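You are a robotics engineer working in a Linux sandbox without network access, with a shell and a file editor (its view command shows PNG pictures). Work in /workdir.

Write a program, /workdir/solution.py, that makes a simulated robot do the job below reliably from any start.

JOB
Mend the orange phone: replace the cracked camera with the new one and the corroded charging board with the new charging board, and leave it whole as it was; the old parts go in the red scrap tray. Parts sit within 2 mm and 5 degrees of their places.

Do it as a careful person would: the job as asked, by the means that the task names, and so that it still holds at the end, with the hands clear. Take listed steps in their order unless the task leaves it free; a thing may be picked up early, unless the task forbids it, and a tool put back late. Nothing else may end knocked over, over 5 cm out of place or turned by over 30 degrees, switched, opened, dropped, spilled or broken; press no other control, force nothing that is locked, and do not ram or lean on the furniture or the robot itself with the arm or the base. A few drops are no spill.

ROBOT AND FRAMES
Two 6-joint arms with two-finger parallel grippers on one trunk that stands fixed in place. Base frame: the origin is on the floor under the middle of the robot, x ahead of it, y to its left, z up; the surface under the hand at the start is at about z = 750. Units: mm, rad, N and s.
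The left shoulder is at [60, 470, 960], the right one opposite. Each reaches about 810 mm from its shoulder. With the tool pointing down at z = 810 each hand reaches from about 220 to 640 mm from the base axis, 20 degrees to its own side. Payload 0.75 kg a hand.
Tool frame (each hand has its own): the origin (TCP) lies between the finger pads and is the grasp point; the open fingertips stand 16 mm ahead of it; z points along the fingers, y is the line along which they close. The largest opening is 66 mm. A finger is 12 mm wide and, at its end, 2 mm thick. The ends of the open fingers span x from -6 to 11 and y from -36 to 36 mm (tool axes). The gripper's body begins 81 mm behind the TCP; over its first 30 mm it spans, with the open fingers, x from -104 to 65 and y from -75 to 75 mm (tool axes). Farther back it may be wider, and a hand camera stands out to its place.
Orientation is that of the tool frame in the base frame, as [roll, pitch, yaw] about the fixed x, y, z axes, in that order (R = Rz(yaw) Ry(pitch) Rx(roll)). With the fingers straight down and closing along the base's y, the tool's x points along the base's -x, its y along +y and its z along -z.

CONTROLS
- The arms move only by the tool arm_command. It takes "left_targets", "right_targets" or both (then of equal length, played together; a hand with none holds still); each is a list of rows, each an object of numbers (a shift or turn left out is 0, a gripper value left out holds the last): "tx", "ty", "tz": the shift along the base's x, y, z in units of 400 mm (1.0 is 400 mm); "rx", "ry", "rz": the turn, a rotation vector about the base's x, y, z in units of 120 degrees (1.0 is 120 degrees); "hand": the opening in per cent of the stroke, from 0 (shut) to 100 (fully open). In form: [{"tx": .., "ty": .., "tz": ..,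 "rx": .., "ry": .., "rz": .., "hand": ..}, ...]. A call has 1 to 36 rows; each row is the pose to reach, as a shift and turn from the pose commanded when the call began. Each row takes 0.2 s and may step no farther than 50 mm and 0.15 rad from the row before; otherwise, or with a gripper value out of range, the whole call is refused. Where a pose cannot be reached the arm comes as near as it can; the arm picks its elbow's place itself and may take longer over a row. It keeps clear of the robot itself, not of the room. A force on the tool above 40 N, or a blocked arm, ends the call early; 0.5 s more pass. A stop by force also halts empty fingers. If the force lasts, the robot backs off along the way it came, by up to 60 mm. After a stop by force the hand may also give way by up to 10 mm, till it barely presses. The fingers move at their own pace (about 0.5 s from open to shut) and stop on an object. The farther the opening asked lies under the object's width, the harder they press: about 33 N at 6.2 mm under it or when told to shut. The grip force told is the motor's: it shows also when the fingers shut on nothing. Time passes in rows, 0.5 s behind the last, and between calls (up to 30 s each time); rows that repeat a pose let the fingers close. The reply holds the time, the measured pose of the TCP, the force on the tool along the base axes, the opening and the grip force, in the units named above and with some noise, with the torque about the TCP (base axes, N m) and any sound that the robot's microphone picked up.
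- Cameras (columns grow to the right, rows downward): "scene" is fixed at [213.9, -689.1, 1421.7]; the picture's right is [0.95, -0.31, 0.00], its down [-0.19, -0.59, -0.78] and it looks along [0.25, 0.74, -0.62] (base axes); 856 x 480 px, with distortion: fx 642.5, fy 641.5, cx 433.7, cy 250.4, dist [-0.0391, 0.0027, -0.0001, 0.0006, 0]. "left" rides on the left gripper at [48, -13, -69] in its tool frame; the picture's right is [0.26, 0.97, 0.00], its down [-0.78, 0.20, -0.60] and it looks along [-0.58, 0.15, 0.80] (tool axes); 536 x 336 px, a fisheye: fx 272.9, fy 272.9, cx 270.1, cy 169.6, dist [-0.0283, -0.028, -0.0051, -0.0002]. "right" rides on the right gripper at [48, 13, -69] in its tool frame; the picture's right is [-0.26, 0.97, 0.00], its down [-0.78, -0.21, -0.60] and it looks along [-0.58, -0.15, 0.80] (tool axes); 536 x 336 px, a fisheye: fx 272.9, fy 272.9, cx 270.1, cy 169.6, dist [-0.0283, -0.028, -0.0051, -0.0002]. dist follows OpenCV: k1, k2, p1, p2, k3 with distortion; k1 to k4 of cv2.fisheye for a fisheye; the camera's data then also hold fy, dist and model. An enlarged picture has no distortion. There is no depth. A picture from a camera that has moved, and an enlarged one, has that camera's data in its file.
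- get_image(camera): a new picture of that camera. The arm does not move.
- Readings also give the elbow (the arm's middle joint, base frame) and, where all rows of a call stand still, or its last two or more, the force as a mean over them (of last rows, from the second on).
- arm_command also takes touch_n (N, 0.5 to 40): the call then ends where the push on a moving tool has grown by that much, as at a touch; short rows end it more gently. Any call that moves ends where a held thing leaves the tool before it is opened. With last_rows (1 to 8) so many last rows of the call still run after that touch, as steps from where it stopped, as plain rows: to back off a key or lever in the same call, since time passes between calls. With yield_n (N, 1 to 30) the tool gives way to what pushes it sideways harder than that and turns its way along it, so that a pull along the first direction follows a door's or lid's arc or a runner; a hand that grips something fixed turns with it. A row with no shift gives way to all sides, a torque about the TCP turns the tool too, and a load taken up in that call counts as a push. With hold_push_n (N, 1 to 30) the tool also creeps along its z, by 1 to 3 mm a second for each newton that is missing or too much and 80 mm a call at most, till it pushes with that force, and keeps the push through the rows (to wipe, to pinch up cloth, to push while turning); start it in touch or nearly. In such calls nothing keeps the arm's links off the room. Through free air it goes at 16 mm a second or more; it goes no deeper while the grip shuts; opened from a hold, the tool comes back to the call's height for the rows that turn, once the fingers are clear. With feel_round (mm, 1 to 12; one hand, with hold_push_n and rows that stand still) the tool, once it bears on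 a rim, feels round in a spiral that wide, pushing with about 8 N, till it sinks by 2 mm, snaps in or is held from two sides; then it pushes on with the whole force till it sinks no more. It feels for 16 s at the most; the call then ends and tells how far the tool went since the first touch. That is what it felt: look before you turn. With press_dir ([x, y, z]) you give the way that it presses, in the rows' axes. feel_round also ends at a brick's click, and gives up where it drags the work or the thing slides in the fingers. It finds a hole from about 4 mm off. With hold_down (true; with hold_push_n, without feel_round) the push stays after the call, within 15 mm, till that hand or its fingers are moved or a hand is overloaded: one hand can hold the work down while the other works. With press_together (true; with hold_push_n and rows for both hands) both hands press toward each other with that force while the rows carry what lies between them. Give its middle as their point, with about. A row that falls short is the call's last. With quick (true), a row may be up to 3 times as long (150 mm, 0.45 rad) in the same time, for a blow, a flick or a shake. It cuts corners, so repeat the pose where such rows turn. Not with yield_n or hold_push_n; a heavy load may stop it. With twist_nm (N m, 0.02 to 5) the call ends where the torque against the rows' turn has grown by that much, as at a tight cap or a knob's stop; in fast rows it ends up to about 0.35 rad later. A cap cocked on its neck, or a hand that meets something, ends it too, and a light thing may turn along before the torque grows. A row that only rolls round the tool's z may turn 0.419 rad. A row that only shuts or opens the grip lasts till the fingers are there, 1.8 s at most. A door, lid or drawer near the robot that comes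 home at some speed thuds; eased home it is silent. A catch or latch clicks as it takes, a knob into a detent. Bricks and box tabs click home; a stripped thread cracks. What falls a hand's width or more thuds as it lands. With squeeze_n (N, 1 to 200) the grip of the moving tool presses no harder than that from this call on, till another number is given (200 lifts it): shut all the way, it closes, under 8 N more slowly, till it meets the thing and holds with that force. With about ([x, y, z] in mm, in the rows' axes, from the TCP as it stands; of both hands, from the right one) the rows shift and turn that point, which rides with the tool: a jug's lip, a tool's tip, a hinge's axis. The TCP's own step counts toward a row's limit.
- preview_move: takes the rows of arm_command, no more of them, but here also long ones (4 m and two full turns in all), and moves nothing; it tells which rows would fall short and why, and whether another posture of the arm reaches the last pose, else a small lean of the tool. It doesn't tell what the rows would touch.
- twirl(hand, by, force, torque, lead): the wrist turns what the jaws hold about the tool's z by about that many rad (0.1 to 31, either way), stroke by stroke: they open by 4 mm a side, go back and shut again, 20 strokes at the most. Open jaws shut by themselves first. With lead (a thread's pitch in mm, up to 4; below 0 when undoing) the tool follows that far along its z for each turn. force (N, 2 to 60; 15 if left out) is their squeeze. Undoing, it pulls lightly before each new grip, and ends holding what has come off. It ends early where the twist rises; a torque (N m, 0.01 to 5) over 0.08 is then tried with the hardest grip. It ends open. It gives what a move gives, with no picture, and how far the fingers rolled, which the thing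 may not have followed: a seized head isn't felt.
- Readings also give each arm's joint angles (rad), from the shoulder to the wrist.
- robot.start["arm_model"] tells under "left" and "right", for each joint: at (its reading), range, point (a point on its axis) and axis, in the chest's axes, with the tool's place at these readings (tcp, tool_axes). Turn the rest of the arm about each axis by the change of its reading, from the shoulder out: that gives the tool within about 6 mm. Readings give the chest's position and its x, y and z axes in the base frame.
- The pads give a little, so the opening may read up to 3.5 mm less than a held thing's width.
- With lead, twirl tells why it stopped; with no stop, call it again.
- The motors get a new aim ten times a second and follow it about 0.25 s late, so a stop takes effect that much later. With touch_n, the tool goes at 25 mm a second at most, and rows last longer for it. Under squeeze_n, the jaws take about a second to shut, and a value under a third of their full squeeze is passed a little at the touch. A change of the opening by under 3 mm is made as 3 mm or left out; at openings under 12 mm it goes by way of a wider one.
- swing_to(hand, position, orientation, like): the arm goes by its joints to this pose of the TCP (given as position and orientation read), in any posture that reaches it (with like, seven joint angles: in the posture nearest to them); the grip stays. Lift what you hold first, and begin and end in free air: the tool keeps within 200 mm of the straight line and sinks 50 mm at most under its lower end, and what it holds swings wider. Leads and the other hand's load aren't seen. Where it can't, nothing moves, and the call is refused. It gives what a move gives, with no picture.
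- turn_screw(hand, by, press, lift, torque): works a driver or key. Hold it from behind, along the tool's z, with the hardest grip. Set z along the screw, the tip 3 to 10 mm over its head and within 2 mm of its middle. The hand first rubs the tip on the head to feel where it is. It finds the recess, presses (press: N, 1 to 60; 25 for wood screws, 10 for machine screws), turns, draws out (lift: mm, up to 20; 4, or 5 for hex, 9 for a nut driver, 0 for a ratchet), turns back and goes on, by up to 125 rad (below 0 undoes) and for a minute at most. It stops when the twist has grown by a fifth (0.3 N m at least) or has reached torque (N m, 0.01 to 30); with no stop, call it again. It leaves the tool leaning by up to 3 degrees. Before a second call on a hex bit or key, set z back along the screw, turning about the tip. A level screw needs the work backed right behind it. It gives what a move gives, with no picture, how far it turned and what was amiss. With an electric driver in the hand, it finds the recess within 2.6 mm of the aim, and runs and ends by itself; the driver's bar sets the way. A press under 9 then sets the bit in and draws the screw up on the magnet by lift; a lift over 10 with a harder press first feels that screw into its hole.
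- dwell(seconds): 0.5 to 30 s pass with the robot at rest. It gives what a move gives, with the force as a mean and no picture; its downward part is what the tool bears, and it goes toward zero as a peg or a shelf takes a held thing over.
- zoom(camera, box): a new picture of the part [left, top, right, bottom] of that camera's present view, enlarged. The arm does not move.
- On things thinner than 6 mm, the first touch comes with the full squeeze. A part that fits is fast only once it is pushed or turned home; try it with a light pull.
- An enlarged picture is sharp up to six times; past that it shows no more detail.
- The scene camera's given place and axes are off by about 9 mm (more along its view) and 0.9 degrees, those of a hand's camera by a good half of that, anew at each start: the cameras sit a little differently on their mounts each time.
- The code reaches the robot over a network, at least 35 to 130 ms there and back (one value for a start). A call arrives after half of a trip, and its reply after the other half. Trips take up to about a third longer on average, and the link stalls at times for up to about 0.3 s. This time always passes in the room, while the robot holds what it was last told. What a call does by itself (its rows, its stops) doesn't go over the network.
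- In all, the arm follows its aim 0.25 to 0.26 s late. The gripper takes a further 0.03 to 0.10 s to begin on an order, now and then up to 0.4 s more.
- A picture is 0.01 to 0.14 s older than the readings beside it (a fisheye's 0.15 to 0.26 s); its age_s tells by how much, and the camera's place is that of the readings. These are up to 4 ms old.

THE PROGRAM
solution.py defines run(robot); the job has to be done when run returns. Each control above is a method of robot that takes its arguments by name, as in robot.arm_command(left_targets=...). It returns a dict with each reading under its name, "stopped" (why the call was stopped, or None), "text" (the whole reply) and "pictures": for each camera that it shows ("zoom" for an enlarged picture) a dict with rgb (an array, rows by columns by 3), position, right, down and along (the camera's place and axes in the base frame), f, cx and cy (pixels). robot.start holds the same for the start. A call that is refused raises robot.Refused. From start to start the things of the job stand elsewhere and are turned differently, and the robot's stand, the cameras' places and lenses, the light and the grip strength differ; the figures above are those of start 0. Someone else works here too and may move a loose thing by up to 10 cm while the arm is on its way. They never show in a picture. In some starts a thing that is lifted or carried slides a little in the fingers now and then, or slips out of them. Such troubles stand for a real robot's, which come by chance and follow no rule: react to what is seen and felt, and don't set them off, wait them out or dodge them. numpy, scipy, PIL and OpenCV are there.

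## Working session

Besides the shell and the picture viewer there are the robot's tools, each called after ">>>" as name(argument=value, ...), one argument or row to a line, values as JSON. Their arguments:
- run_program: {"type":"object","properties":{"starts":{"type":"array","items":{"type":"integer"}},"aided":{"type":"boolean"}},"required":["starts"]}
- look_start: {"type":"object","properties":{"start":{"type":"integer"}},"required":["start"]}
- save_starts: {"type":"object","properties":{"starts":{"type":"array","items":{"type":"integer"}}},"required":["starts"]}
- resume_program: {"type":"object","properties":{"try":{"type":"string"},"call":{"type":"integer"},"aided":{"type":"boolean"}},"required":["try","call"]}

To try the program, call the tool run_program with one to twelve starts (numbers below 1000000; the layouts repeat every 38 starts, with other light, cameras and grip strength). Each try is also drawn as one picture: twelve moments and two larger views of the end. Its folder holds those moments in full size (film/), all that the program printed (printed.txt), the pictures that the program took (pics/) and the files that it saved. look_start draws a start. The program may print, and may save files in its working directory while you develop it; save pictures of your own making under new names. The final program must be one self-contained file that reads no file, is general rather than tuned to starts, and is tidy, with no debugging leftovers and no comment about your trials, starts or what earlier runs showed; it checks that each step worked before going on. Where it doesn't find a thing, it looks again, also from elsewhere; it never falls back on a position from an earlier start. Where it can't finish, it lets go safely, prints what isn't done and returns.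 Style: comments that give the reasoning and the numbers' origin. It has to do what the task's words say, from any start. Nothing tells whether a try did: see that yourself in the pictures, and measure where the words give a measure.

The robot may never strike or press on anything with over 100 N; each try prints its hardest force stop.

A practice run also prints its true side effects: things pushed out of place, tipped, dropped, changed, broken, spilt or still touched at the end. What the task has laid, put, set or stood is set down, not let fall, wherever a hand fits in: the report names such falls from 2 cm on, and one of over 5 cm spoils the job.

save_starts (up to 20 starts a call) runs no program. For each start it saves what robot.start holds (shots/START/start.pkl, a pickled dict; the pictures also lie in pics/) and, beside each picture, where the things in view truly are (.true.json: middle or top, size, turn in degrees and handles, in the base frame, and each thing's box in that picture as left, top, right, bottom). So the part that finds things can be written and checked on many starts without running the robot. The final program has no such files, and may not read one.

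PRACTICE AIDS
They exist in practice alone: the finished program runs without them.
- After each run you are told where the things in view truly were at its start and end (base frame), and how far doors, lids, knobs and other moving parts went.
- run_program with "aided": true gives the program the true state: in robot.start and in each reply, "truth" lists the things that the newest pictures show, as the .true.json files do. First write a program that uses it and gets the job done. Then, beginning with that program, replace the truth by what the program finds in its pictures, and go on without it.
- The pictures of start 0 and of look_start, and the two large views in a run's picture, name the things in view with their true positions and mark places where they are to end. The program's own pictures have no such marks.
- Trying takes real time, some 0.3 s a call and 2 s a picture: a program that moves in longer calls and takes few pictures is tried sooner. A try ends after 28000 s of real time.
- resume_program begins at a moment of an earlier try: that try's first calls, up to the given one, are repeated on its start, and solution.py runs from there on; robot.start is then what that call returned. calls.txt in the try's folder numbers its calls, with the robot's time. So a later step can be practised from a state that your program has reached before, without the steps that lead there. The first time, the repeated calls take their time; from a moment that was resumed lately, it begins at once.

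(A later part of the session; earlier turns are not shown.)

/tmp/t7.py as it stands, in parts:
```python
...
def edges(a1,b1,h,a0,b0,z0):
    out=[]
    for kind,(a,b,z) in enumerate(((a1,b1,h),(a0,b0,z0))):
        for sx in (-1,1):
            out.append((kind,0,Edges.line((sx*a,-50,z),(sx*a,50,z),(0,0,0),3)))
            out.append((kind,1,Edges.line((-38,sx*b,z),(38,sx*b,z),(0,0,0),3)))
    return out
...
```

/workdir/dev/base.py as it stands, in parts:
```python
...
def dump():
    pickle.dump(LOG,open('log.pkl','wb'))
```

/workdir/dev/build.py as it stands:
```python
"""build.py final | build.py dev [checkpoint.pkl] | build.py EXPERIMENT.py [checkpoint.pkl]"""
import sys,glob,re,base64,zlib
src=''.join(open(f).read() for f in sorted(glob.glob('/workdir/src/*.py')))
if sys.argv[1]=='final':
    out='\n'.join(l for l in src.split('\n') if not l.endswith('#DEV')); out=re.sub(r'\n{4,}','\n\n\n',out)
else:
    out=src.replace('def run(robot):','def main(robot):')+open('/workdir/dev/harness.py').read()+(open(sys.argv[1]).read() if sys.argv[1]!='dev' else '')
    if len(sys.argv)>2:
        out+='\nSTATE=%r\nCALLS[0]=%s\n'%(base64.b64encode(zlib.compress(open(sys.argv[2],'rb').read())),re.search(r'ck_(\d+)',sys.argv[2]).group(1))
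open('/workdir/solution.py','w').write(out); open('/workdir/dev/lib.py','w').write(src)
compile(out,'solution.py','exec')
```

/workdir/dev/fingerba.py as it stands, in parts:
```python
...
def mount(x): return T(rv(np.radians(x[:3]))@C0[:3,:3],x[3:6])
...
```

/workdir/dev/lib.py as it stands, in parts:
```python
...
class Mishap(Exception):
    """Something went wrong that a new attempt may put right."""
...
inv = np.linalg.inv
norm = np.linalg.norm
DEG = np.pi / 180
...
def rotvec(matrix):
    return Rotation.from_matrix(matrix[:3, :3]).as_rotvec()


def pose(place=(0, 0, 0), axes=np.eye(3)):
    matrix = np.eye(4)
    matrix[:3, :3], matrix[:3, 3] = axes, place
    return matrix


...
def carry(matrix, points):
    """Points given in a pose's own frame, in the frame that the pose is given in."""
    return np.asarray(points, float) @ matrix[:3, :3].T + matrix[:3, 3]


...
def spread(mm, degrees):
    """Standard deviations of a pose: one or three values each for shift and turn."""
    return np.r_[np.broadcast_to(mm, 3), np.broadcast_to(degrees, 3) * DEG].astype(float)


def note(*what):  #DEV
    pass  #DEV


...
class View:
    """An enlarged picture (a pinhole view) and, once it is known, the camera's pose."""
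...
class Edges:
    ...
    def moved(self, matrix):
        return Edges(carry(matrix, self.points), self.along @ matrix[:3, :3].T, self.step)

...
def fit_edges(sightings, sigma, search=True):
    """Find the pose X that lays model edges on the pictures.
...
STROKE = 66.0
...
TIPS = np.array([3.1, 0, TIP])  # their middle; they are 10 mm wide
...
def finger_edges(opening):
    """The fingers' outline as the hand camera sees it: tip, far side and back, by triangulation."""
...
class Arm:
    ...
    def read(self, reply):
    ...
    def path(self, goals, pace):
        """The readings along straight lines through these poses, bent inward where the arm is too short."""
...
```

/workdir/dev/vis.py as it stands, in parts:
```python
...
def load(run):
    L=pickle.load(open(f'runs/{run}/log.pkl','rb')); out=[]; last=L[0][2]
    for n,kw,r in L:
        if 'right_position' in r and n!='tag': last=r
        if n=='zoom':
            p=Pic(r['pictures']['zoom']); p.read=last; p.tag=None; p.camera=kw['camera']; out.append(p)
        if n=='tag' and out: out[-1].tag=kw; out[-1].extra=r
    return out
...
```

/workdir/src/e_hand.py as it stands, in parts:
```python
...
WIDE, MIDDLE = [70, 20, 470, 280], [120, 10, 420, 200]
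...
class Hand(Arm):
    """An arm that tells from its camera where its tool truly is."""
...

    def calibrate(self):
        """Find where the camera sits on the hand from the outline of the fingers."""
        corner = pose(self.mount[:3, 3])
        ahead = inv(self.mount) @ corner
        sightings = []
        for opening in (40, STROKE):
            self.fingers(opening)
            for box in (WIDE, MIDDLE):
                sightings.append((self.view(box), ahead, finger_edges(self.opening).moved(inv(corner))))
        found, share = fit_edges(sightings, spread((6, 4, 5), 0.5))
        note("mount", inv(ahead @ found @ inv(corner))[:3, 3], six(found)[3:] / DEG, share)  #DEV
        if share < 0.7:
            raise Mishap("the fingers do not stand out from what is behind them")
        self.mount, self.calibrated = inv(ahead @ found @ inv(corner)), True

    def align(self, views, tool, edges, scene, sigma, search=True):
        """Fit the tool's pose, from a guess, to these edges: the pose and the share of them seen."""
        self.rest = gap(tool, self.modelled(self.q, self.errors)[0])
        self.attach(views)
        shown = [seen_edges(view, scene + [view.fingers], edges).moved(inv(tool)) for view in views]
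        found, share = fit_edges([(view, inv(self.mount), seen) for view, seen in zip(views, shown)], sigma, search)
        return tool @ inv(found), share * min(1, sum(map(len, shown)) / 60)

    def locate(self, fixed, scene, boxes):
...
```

View /workdir/pics/t.png

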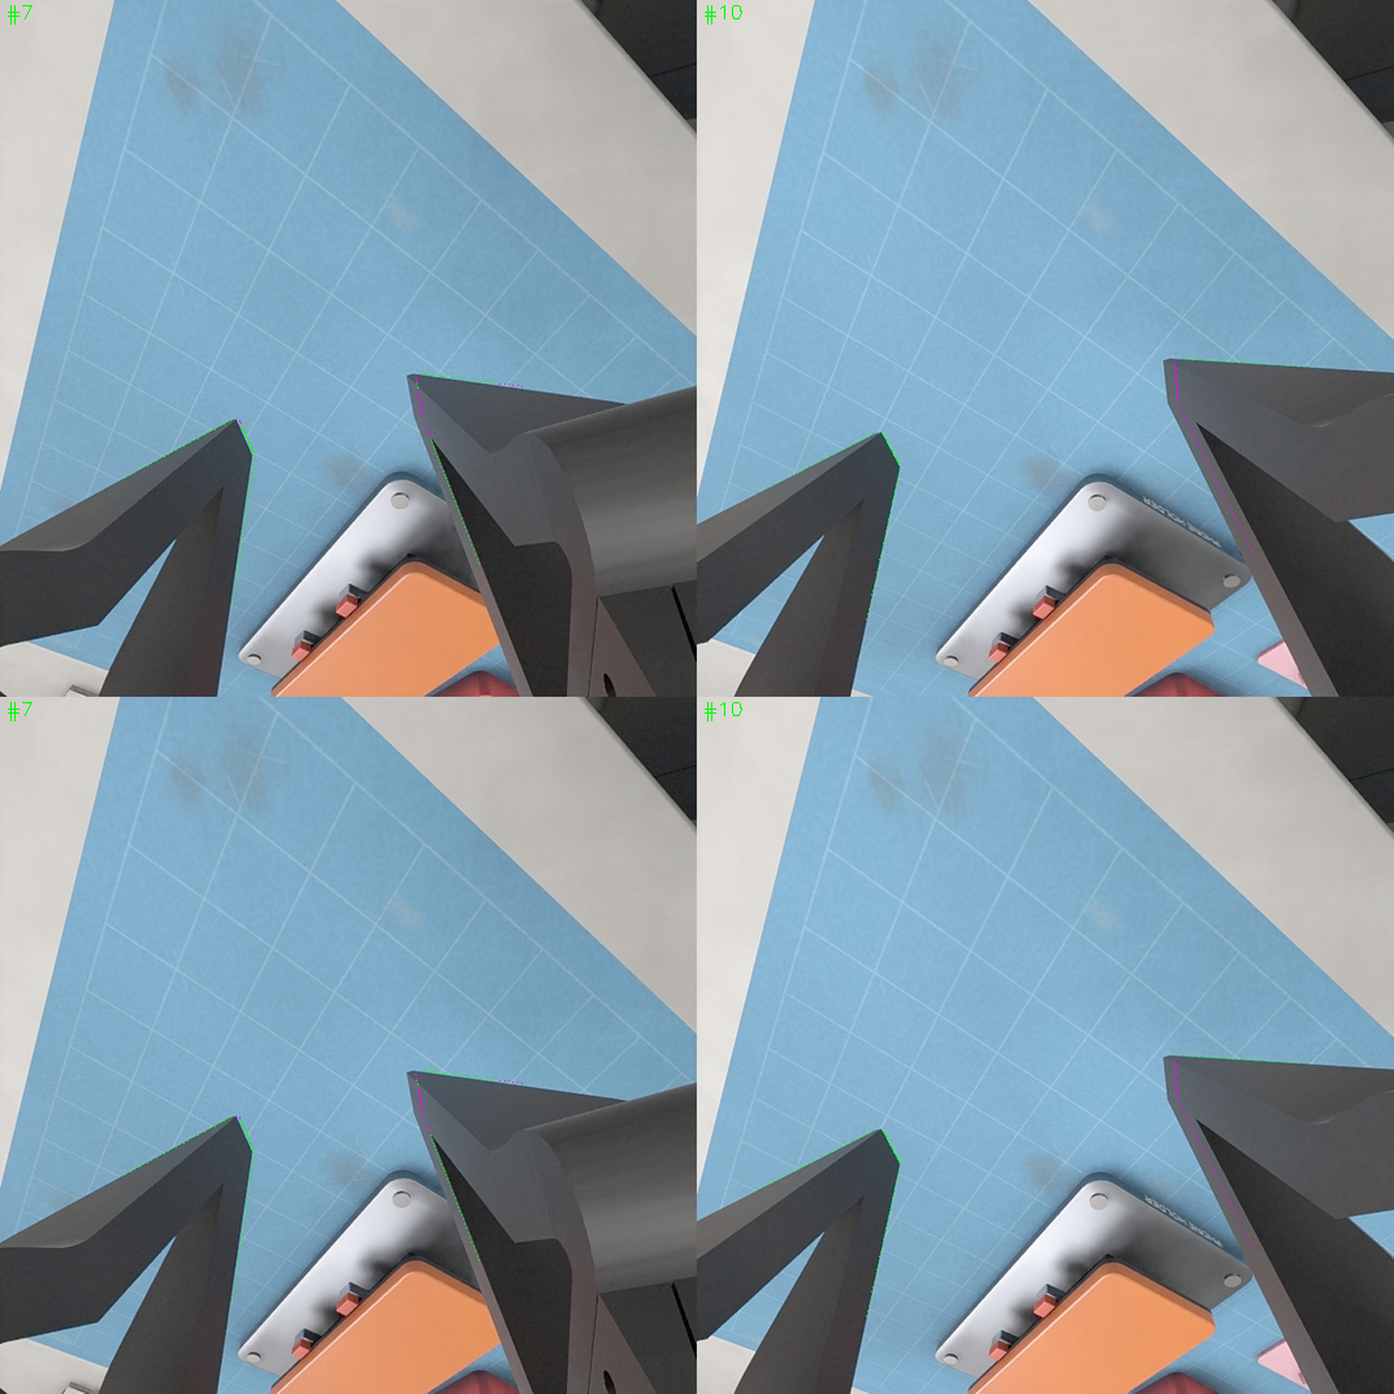

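```bash
cd /workdir && cat > dev/cal2.py <<'E'
import sys,glob,re,os; sys.path.insert(0,'/workdir/dev')
from off import *
data=[]
for f in sorted(glob.glob('/workdir/runs/0[2-4]*/out.txt')):
    t=open(f).read(); ms=re.findall(r'\[(\d+)\] mount \[(.*?)\] \[(.*?)\] (\S+)',t)
    d=os.path.dirname(f)
    if not ms or not os.path.exists(d+'/log.pkl') or not t.startswith('[9] mount'): continue
    L=[e for e in pickle.load(open(d+'/log.pkl','rb')) if e[0] not in('fit','follow','settle','start','part','view')]
    for c,m,a,s in ms:
        c=int(c); es=L[c-6:c]
        if [e[0] for e in es]!=['arm_command','zoom','zoom']*2: print('odd',d,c); continue
        side=es[1][1]['camera']; r=es[3][2]
        reading=pose(r[side+'_position'],Rotation.from_euler('xyz',r[side+'_orientation']).as_matrix())
        pics=[es[k][2]['pictures']['zoom'] for k in (1,2,4,5)]
        p=pics[2]; cam=pose(p['position'],Rotation.from_matrix(np.c_[p['right'],p['down'],p['along']]).as_matrix())
        data.append(dict(run=os.path.basename(d),side=side,given=inv(reading)@cam,pics=pics,op=[es[0][2][side+'_opening']]*2+[r[side+'_opening']]*2,was=np.array(m.split(),float),share=float(s)))
pickle.dump(data,open('/tmp/cal.pkl','wb'))
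print(len(data)); D=np.array([d['was']-d['given'][:3,3] for d in data]); print(D.mean(0),D.std(0),D.min(0),D.max(0)); print(np.sort([d['share'] for d in data]).round(2))
E
time python3 dev/cal2.py
```

```text
205
[-0.02  0.27  0.66] [4.87 3.26 5.76] [-11.74 -11.85 -13.47] [11.8   7.92 14.37]
[0.75 0.77 0.81 0.82 0.82 0.82 0.82 0.82 0.82 0.83 0.83 0.84 0.85 0.85 0.86 0.86 0.86 0.86 0.86 0.86 0.87 0.87 0.87 0.87 0.87 0.87 0.87 0.87 0.88 0.88 0.88 0.88 0.88 0.88 0.88 0.88 0.89 0.89 0.89
 0.89 0.89 0.89 0.89 0.89 0.89 0.89 0.9  0.9  0.9  0.9  0.9  0.9  0.9  0.9  0.9  0.91 0.91 0.91 0.91 0.91 0.91 0.91 0.91 0.91 0.91 0.92 0.92 0.92 0.92 0.92 0.92 0.92 0.92 0.92 0.92 0.92 0.92 0.92
 0.92 0.92 0.92 0.92 0.92 0.92 0.92 0.93 0.93 0.93 0.93 0.93 0.93 0.93 0.93 0.93 0.93 0.93 0.93 0.93 0.93 0.93 0.93 0.93 0.94 0.94 0.94 0.94 0.94 0.94 0.94 0.94 0.94 0.94 0.94 0.94 0.94 0.94 0.94
 0.94 0.94 0.94 0.94 0.95 0.95 0.95 0.95 0.95 0.95 0.95 0.95 0.95 0.95 0.95 0.95 0.95 0.95 0.95 0.96 0.96 0.96 0.96 0.96 0.96 0.96 0.96 0.96 0.97 0.97 0.97 0.97 0.97 0.97 0.97 0.97 0.97 0.97 0.97
 0.97 0.97 0.98 0.98 0.98 0.98 0.98 0.98 0.98 0.98 0.98 0.98 0.98 0.98 0.98 0.98 0.98 0.98 0.98 0.98 0.99 0.99 0.99 0.99 0.99 0.99 0.99 0.99 0.99 0.99 0.99 0.99 0.99 0.99 1.   1.   1.   1.   1.
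 1.   1.   1.   1.   1.   1.   1.   1.   1.   1.  ]
real	0m14.405s
user	0m10.526s
sys	0m2.211s
```

```bash
cd /workdir && cat > dev/cal3.py <<'E'
import sys,time; sys.path.insert(0,'/workdir/dev')
from off import *
data=pickle.load(open('/tmp/cal.pkl','rb'))
def views(d):
    V=[View(dict(p,rgb=cv2.imdecode(np.frombuffer(p['rgb'],np.uint8),1))) for p in d['pics']]
    for v in V: v.call=0
    return V
def once(V,op,mount,sigma):
    corner=pose(mount[:3,3]); ahead=inv(mount)@corner
    found,share=fit_edges([(v,ahead,finger_edges(o).moved(inv(corner))) for v,o in zip(V,op)],sigma)
    return inv(ahead@found@inv(corner)),share
if __name__=='__main__':
  out=[]; t=time.time()
  for d in data:
    V=views(d); m1,s1=once(V,d['op'],d['given'],spread((6,4,5),.5)); m2,s2=once(V,d['op'],pose(m1[:3,3],d['given'][:3,:3]),spread(3,.5)); m3,s3=once(V,d['op'],pose(m2[:3,3],d['given'][:3,:3]),spread(3,.5))
    ch=m2[:3,3]-m1[:3,3]; tips=carry(m2@inv(m1),TIPS)-TIPS
    out.append((m3,s3))
    if norm(ch)>.4 or s2<.83 or norm(m3[:3,3]-m2[:3,3])>.2: print(d['run'],d['side'],m1[:3,3]-d['given'][:3,3],'%.2f'%s1,'->',ch,'tips',tips,'%.2f'%s2,'->',m3[:3,3]-m2[:3,3],'%.2f'%s3,flush=True)
  pickle.dump(out,open('/tmp/cal_ref.pkl','wb')); print(time.time()-t)
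E
timeout 560 python3 dev/cal3.py
```

```text
029_start38 left [ 1.41 -0.71  9.98] 0.77 -> [ 0.02 -0.02  0.03] tips [-0.01 -0.    0.01] 0.77 -> [-0. -0.  0.] 0.77
029_start40 left [ 7.9  -0.91 -5.05] 0.81 -> [ 0.    0.   -0.01] tips [ 0.   -0.   -0.01] 0.82 -> [ 0. -0.  0.] 0.82
029_start49 left [1.5  6.71 0.57] 0.83 -> [0.   0.02 0.  ] tips [-0.  0.  0.] 0.83 -> [-0. -0. -0.] 0.83
034_start166 left [-2.44 -7.37  4.11] 0.83 -> [ 0.   -0.03  0.02] tips [-0.    0.    0.01] 0.83 -> [ 0.   -0.01  0.  ] 0.83
036_start58 right [ 1.75 -0.95 -1.25] 0.82 -> [ 0. -0. -0.] tips [ 0.  0. -0.] 0.82 -> [-0.01  0.   -0.  ] 0.82
037_start95 left [-3.31 -4.18 -2.43] 0.82 -> [-0. -0. -0.] tips [ 0. -0. -0.] 0.82 -> [ 0.   -0.01  0.  ] 0.82
039_start190 right [ 5.32  1.88 -6.13] 0.82 -> [ 0.    0.01 -0.01] tips [ 0.    0.   -0.01] 0.82 -> [-0.  0.  0.] 0.82
040_start197 left [-4.28 -4.86  0.55] 0.81 -> [ 0.   -0.01  0.01] tips [-0. -0.  0.] 0.81 -> [-0.  0.  0.] 0.81
040_start200 left [ 2.28 -2.53  4.56] 0.82 -> [ 0.   -0.04  0.02] tips [-0.01 -0.    0.01] 0.82 -> [ 0.    0.01 -0.  ] 0.82
044_start242 left [ 6.4  -5.87  0.61] 0.82 -> [ 0.01 -0.04  0.03] tips [-0.01 -0.    0.01] 0.82 -> [ 0. -0.  0.] 0.82
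046_start37 right [-3.87  1.93 -9.84] 0.75 -> [ 0.83  2.22 -3.1 ] tips [ 1.11  1.73 -3.05] 0.95 -> [-0.01  0.01 -0.01] 0.95
87.00852704048157
```

```bash
cd /workdir && cat > dev/cal4.py <<'E'
import sys,time; sys.path.insert(0,'/workdir/dev')
from cal3 import *
ref=pickle.load(open('/tmp/cal_ref.pkl','rb')); rng=np.random.default_rng(int(sys.argv[1])); bad=np.zeros(4,int); n=0; t=time.time()
for k in list(range(int(sys.argv[1])%2,len(data),2))+[len(data)-1]*25:
    d=data[k]; V=views(d); true=ref[k][0]; off=rng.normal(size=3)*(5,3.3,5.8)*2
    m=pose(true[:3,3]-off,d['given'][:3,:3]); errs=[]; sh=[]
    for it in range(4):
        m,s=once(V,d['op'],pose(m[:3,3],d['given'][:3,:3]),spread((6,4,6),.5)); errs.append(norm(m[:3,3]-true[:3,3])); sh.append(s)
    bad+=np.array(errs)>.5; n+=1
    if max(errs)>.5: print(d['run'],d['side'],off.round(0),np.round(errs,1),np.round(sh,2),flush=True)
print(n,bad,time.time()-t)
E
(timeout 560 python3 dev/cal4.py 0 > /tmp/c0.txt &  timeout 560 python3 dev/cal4.py 1 > /tmp/c1.txt; wait); cat /tmp/c0.txt /tmp/c1.txt
```

```text
021_start16 right [-23.  -1. -14.] [27.6 30.4 16.1  0. ] [0.24 0.32 0.36 0.93]
030_start88 left [-22.   0.   8.] [7.2 0.  0.  0. ] [0.3  0.99 0.99 0.99]
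032_start120 right [13. -5. 20.] [17.7  0.   0.   0. ] [0.31 0.92 0.92 0.92]
033_start152 left [-23.   3.  -7.] [21.9 27.  20.9  0. ] [0.33 0.28 0.47 0.92]
033_start164 right [-14.  -1.  -9.] [10.1  0.   0.   0. ] [0.39 1.   1.   1.  ]
033_start165 right [-14.   2.  -7.] [3. 0. 0. 0.] [0.6 1.  1.  1. ]
034_start162 left [-24.   8.   4.] [24.5 26.4 26.7 26.6] [0.18 0.2  0.2  0.19]
034_start167 left [  3.  -2. -22.] [7.8 0.  0.  0. ] [0.41 0.92 0.92 0.92]
034_start171 right [ -5.  -0. -17.] [3.9 0.  0.  0. ] [0.67 0.85 0.85 0.85]
036_start59 right [-24.   3.  -3.] [19.9 11.7  0.   0. ] [0.26 0.29 0.98 0.98]
036_start62 left [ -0.   1. -17.] [4. 0. 0. 0.] [0.62 0.89 0.89 0.89]
037_start100 left [ 10. -13.  -3.] [7.2 0.  0.  0. ] [0.48 0.94 0.94 0.94]
037_start93 left [ -5. -13. -15.] [6.8 0.  0.  0. ] [0.51 0.89 0.89 0.89]
037_start95 left [16. -8. -7.] [21.1  0.   0.   0. ] [0.47 0.82 0.82 0.82]
038_start213 right [ 1. 15. -9.] [6.8 0.  0.  0. ] [0.41 0.93 0.93 0.93]
039_start193 right [ 31.  -1. -23.] [33.9 24.9  0.   0. ] [0.12 0.27 1.   1.  ]
040_start197 left [-5. -7. -8.] [4.2 0.  0.  0. ] [0.55 0.81 0.81 0.81]
040_start198 left [-15.   8.  18.] [4.6 0.  0.  0. ] [0.5  0.88 0.88 0.88]
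040_start199 left [-13.  -8. -21.] [28.6 18.7  0.   0. ] [0.42 0.43 0.97 0.97]
040_start200 left [-10. -21. -13.] [31.6 31.4 30.6 31.1] [0.18 0.19 0.21 0.19]
041_start197 right [-8. 15. -8.] [11.9  0.   0.   0. ] [0.44 0.91 0.91 0.91]
041_start230 right [28.  7. -9.] [15.7  0.   0.   0. ] [0.1  0.88 0.88 0.88]
041_start231 left [-13.  -6.  -0.] [3.9 0.  0.  0. ] [0.55 0.99 0.99 0.99]
041_start94 left [14.  3. -4.] [8. 0. 0. 0.] [0.43 0.9  0.9  0.9 ]
044_start235 right [ -2.  -3. -34.] [29.  17.3  0.1  0. ] [0.32 0.37 0.88 0.88]
044_start240 right [-10.   4.  -3.] [1.3 0.  0.  0. ] [0.71 0.99 0.99 0.99]
044_start243 right [-38.   2.  -0.] [38.8 39.3 37.6 37.5] [0.23 0.24 0.19 0.2 ]
046_start37 right [-17.  -7.   3.] [3.2 0.  0.  0. ] [0.6  0.95 0.95 0.95]
046_start37 right [ 17.   4. -18.] [3.9 0.  0.  0. ] [0.75 0.95 0.95 0.95]
046_start37 right [-14.  13.  11.] [18.2  0.   0.   0. ] [0.39 0.95 0.95 0.95]
128 [30  9  5  3] 153.8044991493225
021_start9 left [-27. -12.  -2.] [29.5 30.6 30.5 30.7] [0.36 0.35 0.35 0.35]
029_start41 right [20.  4.  8.] [29.2 23.5 23.3 23.2] [0.12 0.14 0.14 0.14]
030_start76 right [-8.  5. -6.] [1.4 0.  0.  0. ] [0.66 0.91 0.91 0.91]
032_start127 right [ -3.   7. -26.] [8.9 0.  0.  0. ] [0.54 1.   1.   1.  ]
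032_start129 right [ -1.   0. -17.] [10.2  0.   0.   0. ] [0.51 0.95 0.95 0.95]
033_start163 right [ 15. -10. -29.] [15.  0.  0.  0.] [0.46 0.95 0.96 0.96]
033_start164 left [  6.  17. -12.] [18.  0.  0.  0.] [0.54 0.98 0.98 0.98]
033_start165 left [-13.   4. -10.] [19.5 18.4  0.   0. ] [0.23 0.47 0.97 0.97]
034_start162 right [ -8.  -2. -11.] [5.7 0.  0.  0. ] [0.48 0.92 0.92 0.92]
036_start58 right [-12.   1. -25.] [27.9 20.3  5.5  0. ] [0.32 0.54 0.61 0.82]
037_start100 right [-17.   5.  -7.] [11.9  0.   0.   0. ] [0.29 0.94 0.94 0.94]
037_start104 right [ 29.   6. -13.] [25.  5.  0.  0.] [0.03 0.57 0.94 0.94]
037_start93 right [ -8.   1. -18.] [3.9 0.  0.  0. ] [0.68 0.89 0.89 0.89]
037_start95 right [ 10. -18.   0.] [21.8 22.6 22.7 22.6] [0.18 0.15 0.15 0.15]
037_start96 right [-16.   7.   2.] [3.1 0.  0.  0. ] [0.59 0.89 0.89 0.89]
038_start195 right [ -7.  -0. -15.] [11.6  0.   0.   0. ] [0.32 0.96 0.96 0.96]
039_start190 left [ -6.  -1. -14.] [9.7 0.  0.  0. ] [0.41 0.87 0.87 0.87]
040_start204 right [-16.  12.  -7.] [32.3 39.6 39.8 39.7] [0.34 0.32 0.33 0.33]
040_start205 right [-15.   4.  -4.] [13.3  0.   0.   0. ] [0.22 0.92 0.92 0.92]
041_start231 right [ -6.   2. -29.] [28.7 16.4  0.   0. ] [0.2  0.32 0.97 0.97]
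041_start232 right [31. -5. -8.] [37.4 37.  37.1 27.2] [0.11 0.08 0.08 0.13]
044_start238 right [-14.  -1. -10.] [24.6 14.5  0.   0. ] [0.24 0.4  0.96 0.96]
046_start37 right [-17.   9.  -1.] [5. 0. 0. 0.] [0.59 0.95 0.95 0.95]
046_start37 right [-13.   4.  -0.] [3.2 0.  0.  0. ] [0.6  0.95 0.95 0.95]
046_start37 right [  5.  11. -26.] [4.1 0.  0.  0. ] [0.76 0.95 0.95 0.95]
046_start37 right [-17.   6.   5.] [0.8 0.  0.  0. ] [0.65 0.95 0.95 0.95]
046_start37 right [-11.   4.  -6.] [3.9 0.  0.  0. ] [0.74 0.95 0.95 0.95]
046_start37 right [  7.  14. -19.] [3.9 0.  0.  0. ] [0.75 0.95 0.95 0.95]
046_start37 right [ -5.   9. -16.] [3.9 0.  0.  0. ] [0.76 0.95 0.95 0.95]
127 [29 10  6  5] 152.2229676246643
```

```bash
cd /workdir && cat dev/ed.py && python3 - <<'E'
import sys; sys.path.insert(0,'dev')
from ed import *
s=open('src/e_hand.py').read()
a=s.index('    def calibrate(self):'); b=s.index('    def align(')
new='''    def calibrate(self):
        """Find where the camera sits on the hand from the outline of the fingers."""
        ahead, shots = pose(axes=self.mount[:3, :3].T), []
        for opening in (40, STROKE):
            self.fingers(opening)
            shots += [(self.view(box), finger_edges(self.opening)) for box in (WIDE, MIDDLE)]

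        def fitted(place):
            sightings = [(view, ahead, edges.moved(pose(-place))) for view, edges in shots]
            found, share = fit_edges(sightings, spread((6, 4, 6), 0.5))
            return inv(ahead @ found @ pose(-place)), share

        # Its given place is off by about 5 mm each way, and from over twice that a fit may take the wrong
        # edge of a finger. So fits are begun all round it, and the best is repeated from where it ends.
        starts = self.mount[:3, 3] + 12 * np.vstack([np.zeros(3), np.eye(3), -np.eye(3)])
        mount, _ = max(map(fitted, starts), key=lambda fit: fit[1])
        mount, share = fitted(mount[:3, 3])
        note("mount", mount[:3, 3], rotvec(inv(mount) @ self.mount) / DEG, share)  #DEV
        if share < 0.7:
            raise Mishap("the fingers do not stand out from what is behind them")
        self.mount, self.calibrated = mount, True

'''
open('src/e_hand.py','w').write(s[:a]+new+s[b:])
E
python3 dev/build.py dev && cat > dev/cal4.py <<'E'
import sys,time; sys.path.insert(0,'/workdir/dev')
from cal3 import *
ref=pickle.load(open('/tmp/cal_ref.pkl','rb')); rng=np.random.default_rng(int(sys.argv[1])); bad=0; n=0; t=time.time(); worst=0
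class H:
    def fingers(s,o): s.opening=s.op[s.k]
    def view(s,box): s.k+=1; return s.V[s.k-1]
for k in list(range(int(sys.argv[1])%2,len(data),2))+[len(data)-1]*15:
    d=data[k]; true=ref[k][0]; off=rng.normal(size=3)*(5,3.3,5.8)*2
    h=H(); h.V=views(d); h.op=d['op']; h.k=0; h.mount=pose(true[:3,3]-off,d['given'][:3,:3]); n+=1
    try: Hand.calibrate(h); e=norm(h.mount[:3,3]-true[:3,3]); worst=max(worst,e)
    except Mishap: e=99
    if e>.3: bad+=1; print(d['run'],d['side'],off.round(0),round(e,1),flush=True)
print(n,bad,worst,time.time()-t)
E
(timeout 570 python3 dev/cal4.py 0 > /tmp/c0.txt &  timeout 570 python3 dev/cal4.py 1 > /tmp/c1.txt; wait); cat /tmp/c0.txt /tmp/c1.txt
```

```text
def sub(f,a,b):
    f='/workdir/'+f; s=open(f).read(); assert s.count(a)==1,(f,s.count(a),a); open(f,'w').write(s.replace(a,b,1))
def between(f,a,b,new):
    f='/workdir/'+f; s=open(f).read(); assert s.count(a)==1,(f,s.count(a),a); i=s.index(a); j=s.index(b,i) if b else len(s); open(f,'w').write(s[:i]+new+s[j:])
044_start243 right [-38.   2.  -0.] 99
118 1 0.025245984080733884 255.76377820968628
021_start9 left [-27. -12.  -2.] 99
117 1 0.01705457127582412 257.338828086853
```

```bash
cd /workdir && sed -n 1,228p src/c_wshapes.py; sed -n 70,140p src/c_xmodel.py
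```

```text
# ---------------------------------------------------------------- solid models

def ring(x0, x1, y0, y1, z, radius=0.0):
    """The corners of a level rectangle, rounded by the radius."""
    if not radius:
        return np.array([(x1, y1, z), (x0, y1, z), (x0, y0, z), (x1, y0, z)], float)
    centres = ring(x0 + radius, x1 - radius, y0 + radius, y1 - radius, z)
    angles = (np.arange(4)[:, None] + np.linspace(0, 1, 5)) * np.pi / 2
    corners = (centres[:, None] + radius * np.stack([np.cos(angles), np.sin(angles), 0 * angles], -1)).reshape(-1, 3)
    return corners[norm(corners - np.roll(corners, 1, 0), axis=1) > 1e-6]


def block(x, y, z, colour, radius=0.0):
    """An upright block between these bounds."""
    return ring(*x, *y, z[0], radius), ring(*x, *y, z[1], radius), colour


def disc(x, y, radius, z, colour):
    return block((x - radius, x + radius), (y - radius, y + radius), z, colour, radius)


class Shape:
    """A rigid thing made of convex blocks, each a lower ring, an upper ring and a colour.

    A block without a colour only hides what lies behind it. The first blocks, as many as are
    called blunt, have no edges sharp enough to measure by.
    """

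    def __init__(self, name, *blocks, blunt=0, pitch=1.0):
        self.name = name
        planes, colours, edges = [], [], []
        for low, high, colour in blocks:
            planes.append(np.unique(ConvexHull(np.vstack([low, high])).equations.round(6), axis=0))
            colours += [colour or (np.nan,) * 3] * len(planes[-1])
            if colour is None or len(planes) <= blunt:
                continue
            lines = [line for rim in (low, high) for line in zip(rim, np.roll(rim, 1, 0))]
            if len(low) == 4:
                lines += zip(low, high)
            edges += [Edges.line(a, b, (0, 0, 0), pitch) for a, b in lines if norm(a - b) > 0.5]
        self.ends = np.cumsum([len(p) for p in planes])
        self.planes, self.colours, self.edges = np.vstack(planes), np.array(colours, float), Edges.join(edges)
        self.blocks = [np.vstack(b[:2]) for b in blocks]
        self.corners = np.vstack(self.blocks)
        low, high = self.corners.min(0), self.corners.max(0)
        self.foot = np.r_[(low + high)[:2] / 2, low[2]]  # the middle of its underside
        self.top, self.radius = high[2], norm((high - low)[:2]) / 2
        lowest = [low for low, _, _ in blocks if low[0, 2] < self.foot[2] + 0.5]
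        self.sole = Edges.join(Edges.line(a, b, (0, 0, 0), 4.0, 0)  # points round its underside
                               for low in lowest for a, b in zip(low, np.roll(low, 1, 0))).points
        self.rims = [high for _, high, colour in blocks if colour]

    def cast(self, origin, rays):
        """How far along each ray this thing is met, and on which of its planes."""
        toward = rays @ self.planes[:, :3].T
        toward[toward == 0] = 1e-12
        meets = -(self.planes[:, :3] @ origin + self.planes[:, 3]) / toward
        entries, exits = np.where(toward < 0, meets, -np.inf), np.where(toward > 0, meets, np.inf)
        depth, plane = np.full(len(rays), np.inf), np.zeros(len(rays), int)
        for first, end in zip([0, *self.ends], self.ends):
            entry = entries[:, first:end].max(1)
            nearer = (entry > 0) & (entry < exits[:, first:end].min(1)) & (entry < depth)
            depth[nearer], plane[nearer] = entry[nearer], first + entries[nearer, first:end].argmax(1)
        return depth, plane


def cast(view, scene, pixels):
    """What the models (shape, pose) put at these pixels: depth, colour and the face's normal."""
    rays = view.rays(pixels) @ view.pose[:3, :3].T
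    depth = view.pose[2, 3] / np.maximum(-rays[:, 2], 1e-3)
    colour, normal = np.tile(MAT, (len(rays), 1)).astype(float), np.tile([0.0, 0, 1], (len(rays), 1))
    for shape, place in scene:
        corners = carry(inv(view.pose) @ place, shape.corners)
        outline = view.pixels(corners)
        behind = corners[:, 2].min() < 1  # then the outline is no bound
        near = np.flatnonzero(((pixels > outline.min(0)) & (pixels < outline.max(0))).all(1) | behind)
        meets, plane = shape.cast(carry(inv(place), view.pose[:3, 3]), rays[near] @ place[:3, :3])
        nearer = meets < depth[near]
        near, plane = near[nearer], plane[nearer]
        depth[near], colour[near] = meets[nearer], shape.colours[plane]
        normal[near] = shape.planes[plane, :3] @ place[:3, :3].T
    return depth, colour, normal


def seen_edges(view, scene, edges):
    """Of these edges (station's frame), those that show in the view, with their steps in tone."""
    points = carry(inv(view.pose), edges.points)
    pixels = view.pixels(points)
    chosen = view.inside(pixels, 5) & (points[:, 2] > 20)
    edges, points, pixels = edges.only(chosen), points[chosen], pixels[chosen]
    along = unit(view.pixels(points + 0.01 * edges.along @ view.pose[:3, :3]) - pixels)
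    across = np.c_[-along[:, 1], along[:, 0]]
    depth, colour, normal = (a.reshape(3, len(edges), *a.shape[1:]) for a in
                             cast(view, scene, np.vstack([pixels - 1.5 * across, pixels, pixels + 1.5 * across])))
    chosen = (depth[1] > points[:, 2] - 0.15) & np.isfinite(colour).all((0, 2))
    thin = np.isnan(edges.step[:, 0])
    # Side faces get about half the light of top faces, but that varies, most of all on metal;
    # so a step between faces of steel, or from a light thing to the ground, may have either sign.
    shaded = tone(colour * (0.55 + 0.45 * np.clip(normal[..., 2:], 0, 1)))
    step = shaded[2] - shaded[0]
    sides = colour[[0, 2]]
    creased = ((normal[0] * normal[2]).sum(1) < 0.8) & (sides == STEEL).all((0, 2))
    contrast = norm(tone(colour[2]) - tone(colour[0]), axis=1)
    chosen &= np.where(thin, (colour == MAT).all((0, 2)), creased | (contrast > 0.15))
    step[creased | (sides == MAT).all(2).any(0) & ~(sides == DARK).all(2).any(0)] = 0
    step[thin] = np.nan
    if len(edges):  # a grid line needs mat round it, and no edge shows where glare has made both sides white
        beside = view.sample(np.stack([pixels - 3 * across, pixels + 3 * across]))
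        chosen &= np.where(thin, is_mat(beside).all(0), beside.min((0, 2)) < 215)
    return Edges(edges.points, edges.along, step).only(chosen)


class Relief:
    """How high the modelled things stand over each square millimetre round a place."""

    def __init__(self, scene, middle, margin=0):
        self.corner = np.round(middle[:2]) - 400
        heights = np.zeros((800, 800), np.float32)
        blocks = [carry(place, corners) for shape, place in scene for corners in shape.blocks]
        for corners in sorted(blocks, key=lambda corners: corners[:, 2].max()):
            outline = cv2.convexHull(np.rint(corners[:, :2] - self.corner).astype(np.int32))
            cv2.fillConvexPoly(heights, outline, corners[:, 2].max())
        self.heights = cv2.dilate(heights, cv2.getStructuringElement(cv2.MORPH_ELLIPSE, (2 * margin + 1,) * 2))

    def __call__(self, points):
        cells = np.clip(points[..., :2] - self.corner + 0.5, 0, 799).astype(int)
        return self.heights[cells[..., 1], cells[..., 0]]

    def gap(self, points):
        """By how much the points could sink before one of them touches."""
        return (points[..., 2] - self(points)).min(-1)


# ---------------------------------------------------------------- finding a thing anywhere

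def probes(shape, reach):
    """Pairs of points just inside and outside each patch of colour on the thing's top."""
    inner, outer = [], []
    for rim in shape.rims:
        around = Edges.join(Edges.line(a, b, (0, 0, 0), 0.25, 0) for a, b in zip(rim, np.roll(rim, -1, 0)))
        around = around.only(np.linspace(0, len(around), 8 + int(len(around) / 16 / reach), endpoint=False).astype(int))
        inward = np.cross((0, 0, 1), around.along)
        inner.append(around.points + inward * min(reach, np.ptp(rim, axis=0)[:2].min() / 2.5))
        outer.append(around.points - inward * reach)
    pairs = np.stack([np.vstack(inner), np.vstack(outer)])
    above = shape.foot + (0, 0, 1e5)
    depth, plane = shape.cast(above, pairs.reshape(-1, 3) - above)
    inside, outside = np.where(np.isfinite(depth)[:, None], shape.colours[plane], -1).reshape(pairs.shape)
    chosen = np.isfinite(inside + outside).all(1) & (inside != outside).any(1)
    return pairs[:, chosen] - shape.foot, inside[chosen]


def resting(shape, yaw, spots, relief, fallen):
    """How the thing could lie with its middle over each of these spots, as (axes, middles).

    It lies level, or, if it may have fallen, leans so that its middle is as low as can be.
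    """
    sole = (shape.sole - shape.foot)[::1 + len(shape.sole) // 16] * 0.9
    sole = np.vstack([sole, sole[::2] / 2])
    level = rot((0, 0, yaw))
    under = relief(spots[:, None] + sole @ level.T)
    yield level, spots + under.max(1)[:, None] * (0, 0, 1)
    spots = spots[np.ptp(under, axis=1) > 2]
    if fallen and len(spots):
        turns = [level @ rot(tilt * rot((0, 0, k * np.pi / 4))[0]) for tilt in (0.22, 0.45, 0.7) for k in range(8)]
        heights = np.array([-relief.gap(spots[:, None] + sole @ axes.T) for axes in turns])
        for axes, height in zip(turns, heights):
            yield axes, (spots + height[:, None] * (0, 0, 1))[height < heights.min(0) + 2]


def likely_places(view, shape, middle, radius, relief, raised, fallen):
    """Where within the radius the thing might lie, the likeliest first, as (score, pose).

    Every place and turn is tried on a lattice, resting on the relief. A pair of probes scores
    if the inner one is nearer to the patch's colour than the outer one: that holds in any light.
    """
    reach = np.clip(shape.radius / 13, 1.3, 5)
    pairs, colours = probes(shape, reach)
    palette, kinds = np.unique(colours, axis=0, return_inverse=True)
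    unlike = tone(view.without([view.fingers])) - tone(palette)[:, None, None]
    unlike = norm(unlike - 0.6 * unlike.mean(3, keepdims=True), axis=3)  # brightness counts less than hue
    to_camera = inv(view.pose)

    def scores(turned, feet):
        turned, feet = turned @ to_camera[:3, :3].T, carry(to_camera, feet)
        points = turned.astype(np.float32) + feet.astype(np.float32)[:, None, None]
        found = unlike[(kinds.ravel(), *view.cells(points))]
        return np.nan_to_num(np.clip((found[:, 1] - found[:, 0]) / 0.2, -1, 1), nan=0.2).mean(1)

    spots = lattice(middle * (1, 1, 0), radius + reach, 1.4 * reach)
    spots = spots[norm((spots - middle)[:, :2], axis=1) < radius + reach]
    spots = spots[view.inside(view.pixels(carry(to_camera, spots)), -60)]
    tries = []
    for yaw in np.linspace(0, 2 * np.pi, int(4.5 * shape.radius / reach), endpoint=False):
        for axes, feet in resting(shape, yaw, spots, relief, fallen):
            feet[:, 2] = np.maximum(feet[:, 2], raised)
            score = scores(pairs @ axes.T, feet)
            tries += [(score[k], feet[k], axes) for k in np.argsort(-score)[:4]]
    chance, places = np.random.default_rng(0), []
    tries.sort(key=lambda t: -t[0])
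    for _ in range(12):
        if not tries:
            break
        score, foot, axes = tries[0]
        tries = [t for t in tries if norm(t[1] - foot) > 4 * reach or shape.radius > 15 and norm(t[2] - axes) > 0.5]
        for size in (1, 1, 0.6, 0.6, 0.3):  # the middle of the best among nearby poses
            swing = reach / shape.radius
            nudges = size * chance.normal(size=(200, 6)) * ((reach,) * 2 + (1,) + (2 * swing * fallen,) * 2 + (swing,))
            turns = Rotation.from_rotvec(nudges[:, 3:]).as_matrix() @ axes
            near = scores(np.einsum("kij,abj->kabi", turns, pairs), foot + nudges[:, :3])
            best = np.argsort(-near)[:10]
            score, foot, axes = near[best].mean(), foot + nudges[best, :3].mean(0), rot(nudges[best, 3:].mean(0)) @ axes
        places.append((score, pose(foot, axes) @ pose(-shape.foot)))
    return sorted(places, key=lambda p: -p[0])


def measure(views, scene, shape, place, sigma, about=None):
    """Fit a thing, expected within sigma (its own axes) of a place: its pose and share of edges."""
    about = pose(shape.foot) if about is None else about
    for search in (True, False):
        frame, edges = place @ about, shape.edges.moved(place)
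        shown = [seen_edges(view, scene + [view.fingers, (shape, place)], edges) for view in views]
        sightings = [(view, inv(view.pose) @ frame, seen.moved(inv(frame))) for view, seen in zip(views, shown)]
        found, share = fit_edges(sightings, sigma, search)
        place = frame @ found @ inv(about)
    return place, share * min(1, sum(map(len, shown)) / 30)  # a few points fit anywhere
HOLDER = Shape(
    "holder",
    block((-85, 85), (-51, 51), (0, 8), GREY, 6),  # its plate
    block((-67, 67), (-32, 32), (31.6, 32.3), DARK, 8),  # the phone's screen, face down
    *mirrored(*mirrored(block((17, 27), (32.4, 38.2), (31.6, 32), RED),  # four jaws and four screws
                        block((17, 27), (32, 39), (8, 29), None),
                        disc(78, 44, 5, (8, 9), None)), axis=0),
    blunt=1, pitch=1.5)
CHASSIS = Shape(
    "chassis",
    block((-65, 65), (-30, 30), (32.6, 32.7), STEEL, 6),
    *mirrored(block((-62.1, -61.1), (8, 24), (32.7, 33.5), DARK),  # the ribs between the seats
              block((-41.4, -39.8), (8, 24), (32.7, 33.4), DARK),
              block((-60.9, -41.8), (24.3, 27), (32.7, 33.4), DARK),
              block((-37.7, -36.2), (8, 27), (32.7, 33.4), DARK),
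              block((26.2, 27.7), (8, 27), (32.7, 33.4), DARK),
              block((-30, 20), (27.3, 31), (32.7, 33.2), DARK)),
    *mirrored(block((64.4, 66), (-20, 20), (32.7, 33.2), DARK), axis=0),
    block((30, 44.8), (-27, 27), (32.7, 33.5), GREEN),  # the mainboard, round the camera's seat
    block((57.3, 62), (-27, 27), (32.7, 33.5), GREEN),
    block((40, 60), (-27, 10.7), (32.7, 33.5), GREEN),
    block((40, 60), (23.3, 27), (32.7, 33.5), GREEN),
    block((44, 59), (-14, 4), (33.5, 34.8), STEEL),  # its shields and its socket
    block((34, 46), (-25, -16), (33.5, 34.6), STEEL),
    block((31, 35), (-6, 6), (33.5, 34.2), DARK),
    pitch=1.5)
CAMERA = Shape(
    "camera",
    block((45.1, 56.9), (11.1, 22.9), (32.7, 36.6), STEEL),
    disc(51, 17, 4.5, (36.6, 37.5), DARK),
    pitch=0.5)
BOARD = Shape(
    "board",
    block((-60.7, -41.7), (-24, 24), (32.8, 33.5), BLUE),
    block((-52.5, -43.5), (-10, 10), (33.5, 36.4), STEEL),  # its can, its port and its flat cable
    block((-62, -54.2), (-4, 4), (33.5, 36.1), STEEL),
    label((-41.7, 18.3), (-6, 6), 32.95, COPPER))
COVER = Shape(
    "cover",
    block((28, 64), (-29, 29), (33.1, 37.8), DARK, 1),
    label((32, 60), (-17, 8), 38, STEEL),
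    label((32, 49), (-25, -10), 38, STEEL))
BATTERY = Shape(
    "battery",
    block((-36, 26), (-27, 27), (33.5, 37.6), DARK, 1.5),
    label((11.7, 25.1), (-25, 25), 38.1, YELLOW),
    label((-29.1, -21.6), (-21.6, 10), 38.1, WHITE))
SPEAKER = Shape(
    "speaker",
    block((-63.6, -37.7), (-29, 29), (33.1, 37.8), DARK, 1),
    label((-58.5, -44.5), (6.1, 24.2), 38, STEEL),
    label((-59.5, -53.5), (-7.8, -3.8), 38, STEEL),
    label((-59.5, -53.5), (-15.8, -11.8), 38, STEEL))
BACK = Shape(
    "back",
    block((-67, 67), (-32, 32), (33.1, 39), ORANGE, 8),
    disc(51, 17, 7, (39.4, 39.55), WHITE),  # the camera's ring, its glass and the flash
    disc(51, 17, 5, (39.55, 39.6), None),
    disc(55, 4, 2, (39.4, 39.5), WHITE))
# The tray's edges are rounded, so its outline lies a little inside its 100 x 124 x 20 mm.
TRAY = Shape(
    "tray",
    block((-46, 46), (-58, 58), (0, 4), RED),
    *mirrored(block((-43, 43), (57.5, 61.3), (1.8, 19.2), RED)),
    *mirrored(block((45.5, 49.3), (-55, 55), (1.8, 19.2), RED),
              *mirrored(block((42, 50), (54, 62), (0, 20), None)), axis=0),
    pitch=2.0)
SHAPES = {s.name: s for s in (HOLDER, CHASSIS, CAMERA, BOARD, COVER, BATTERY, SPEAKER, BACK, TRAY)}  #DEV
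```

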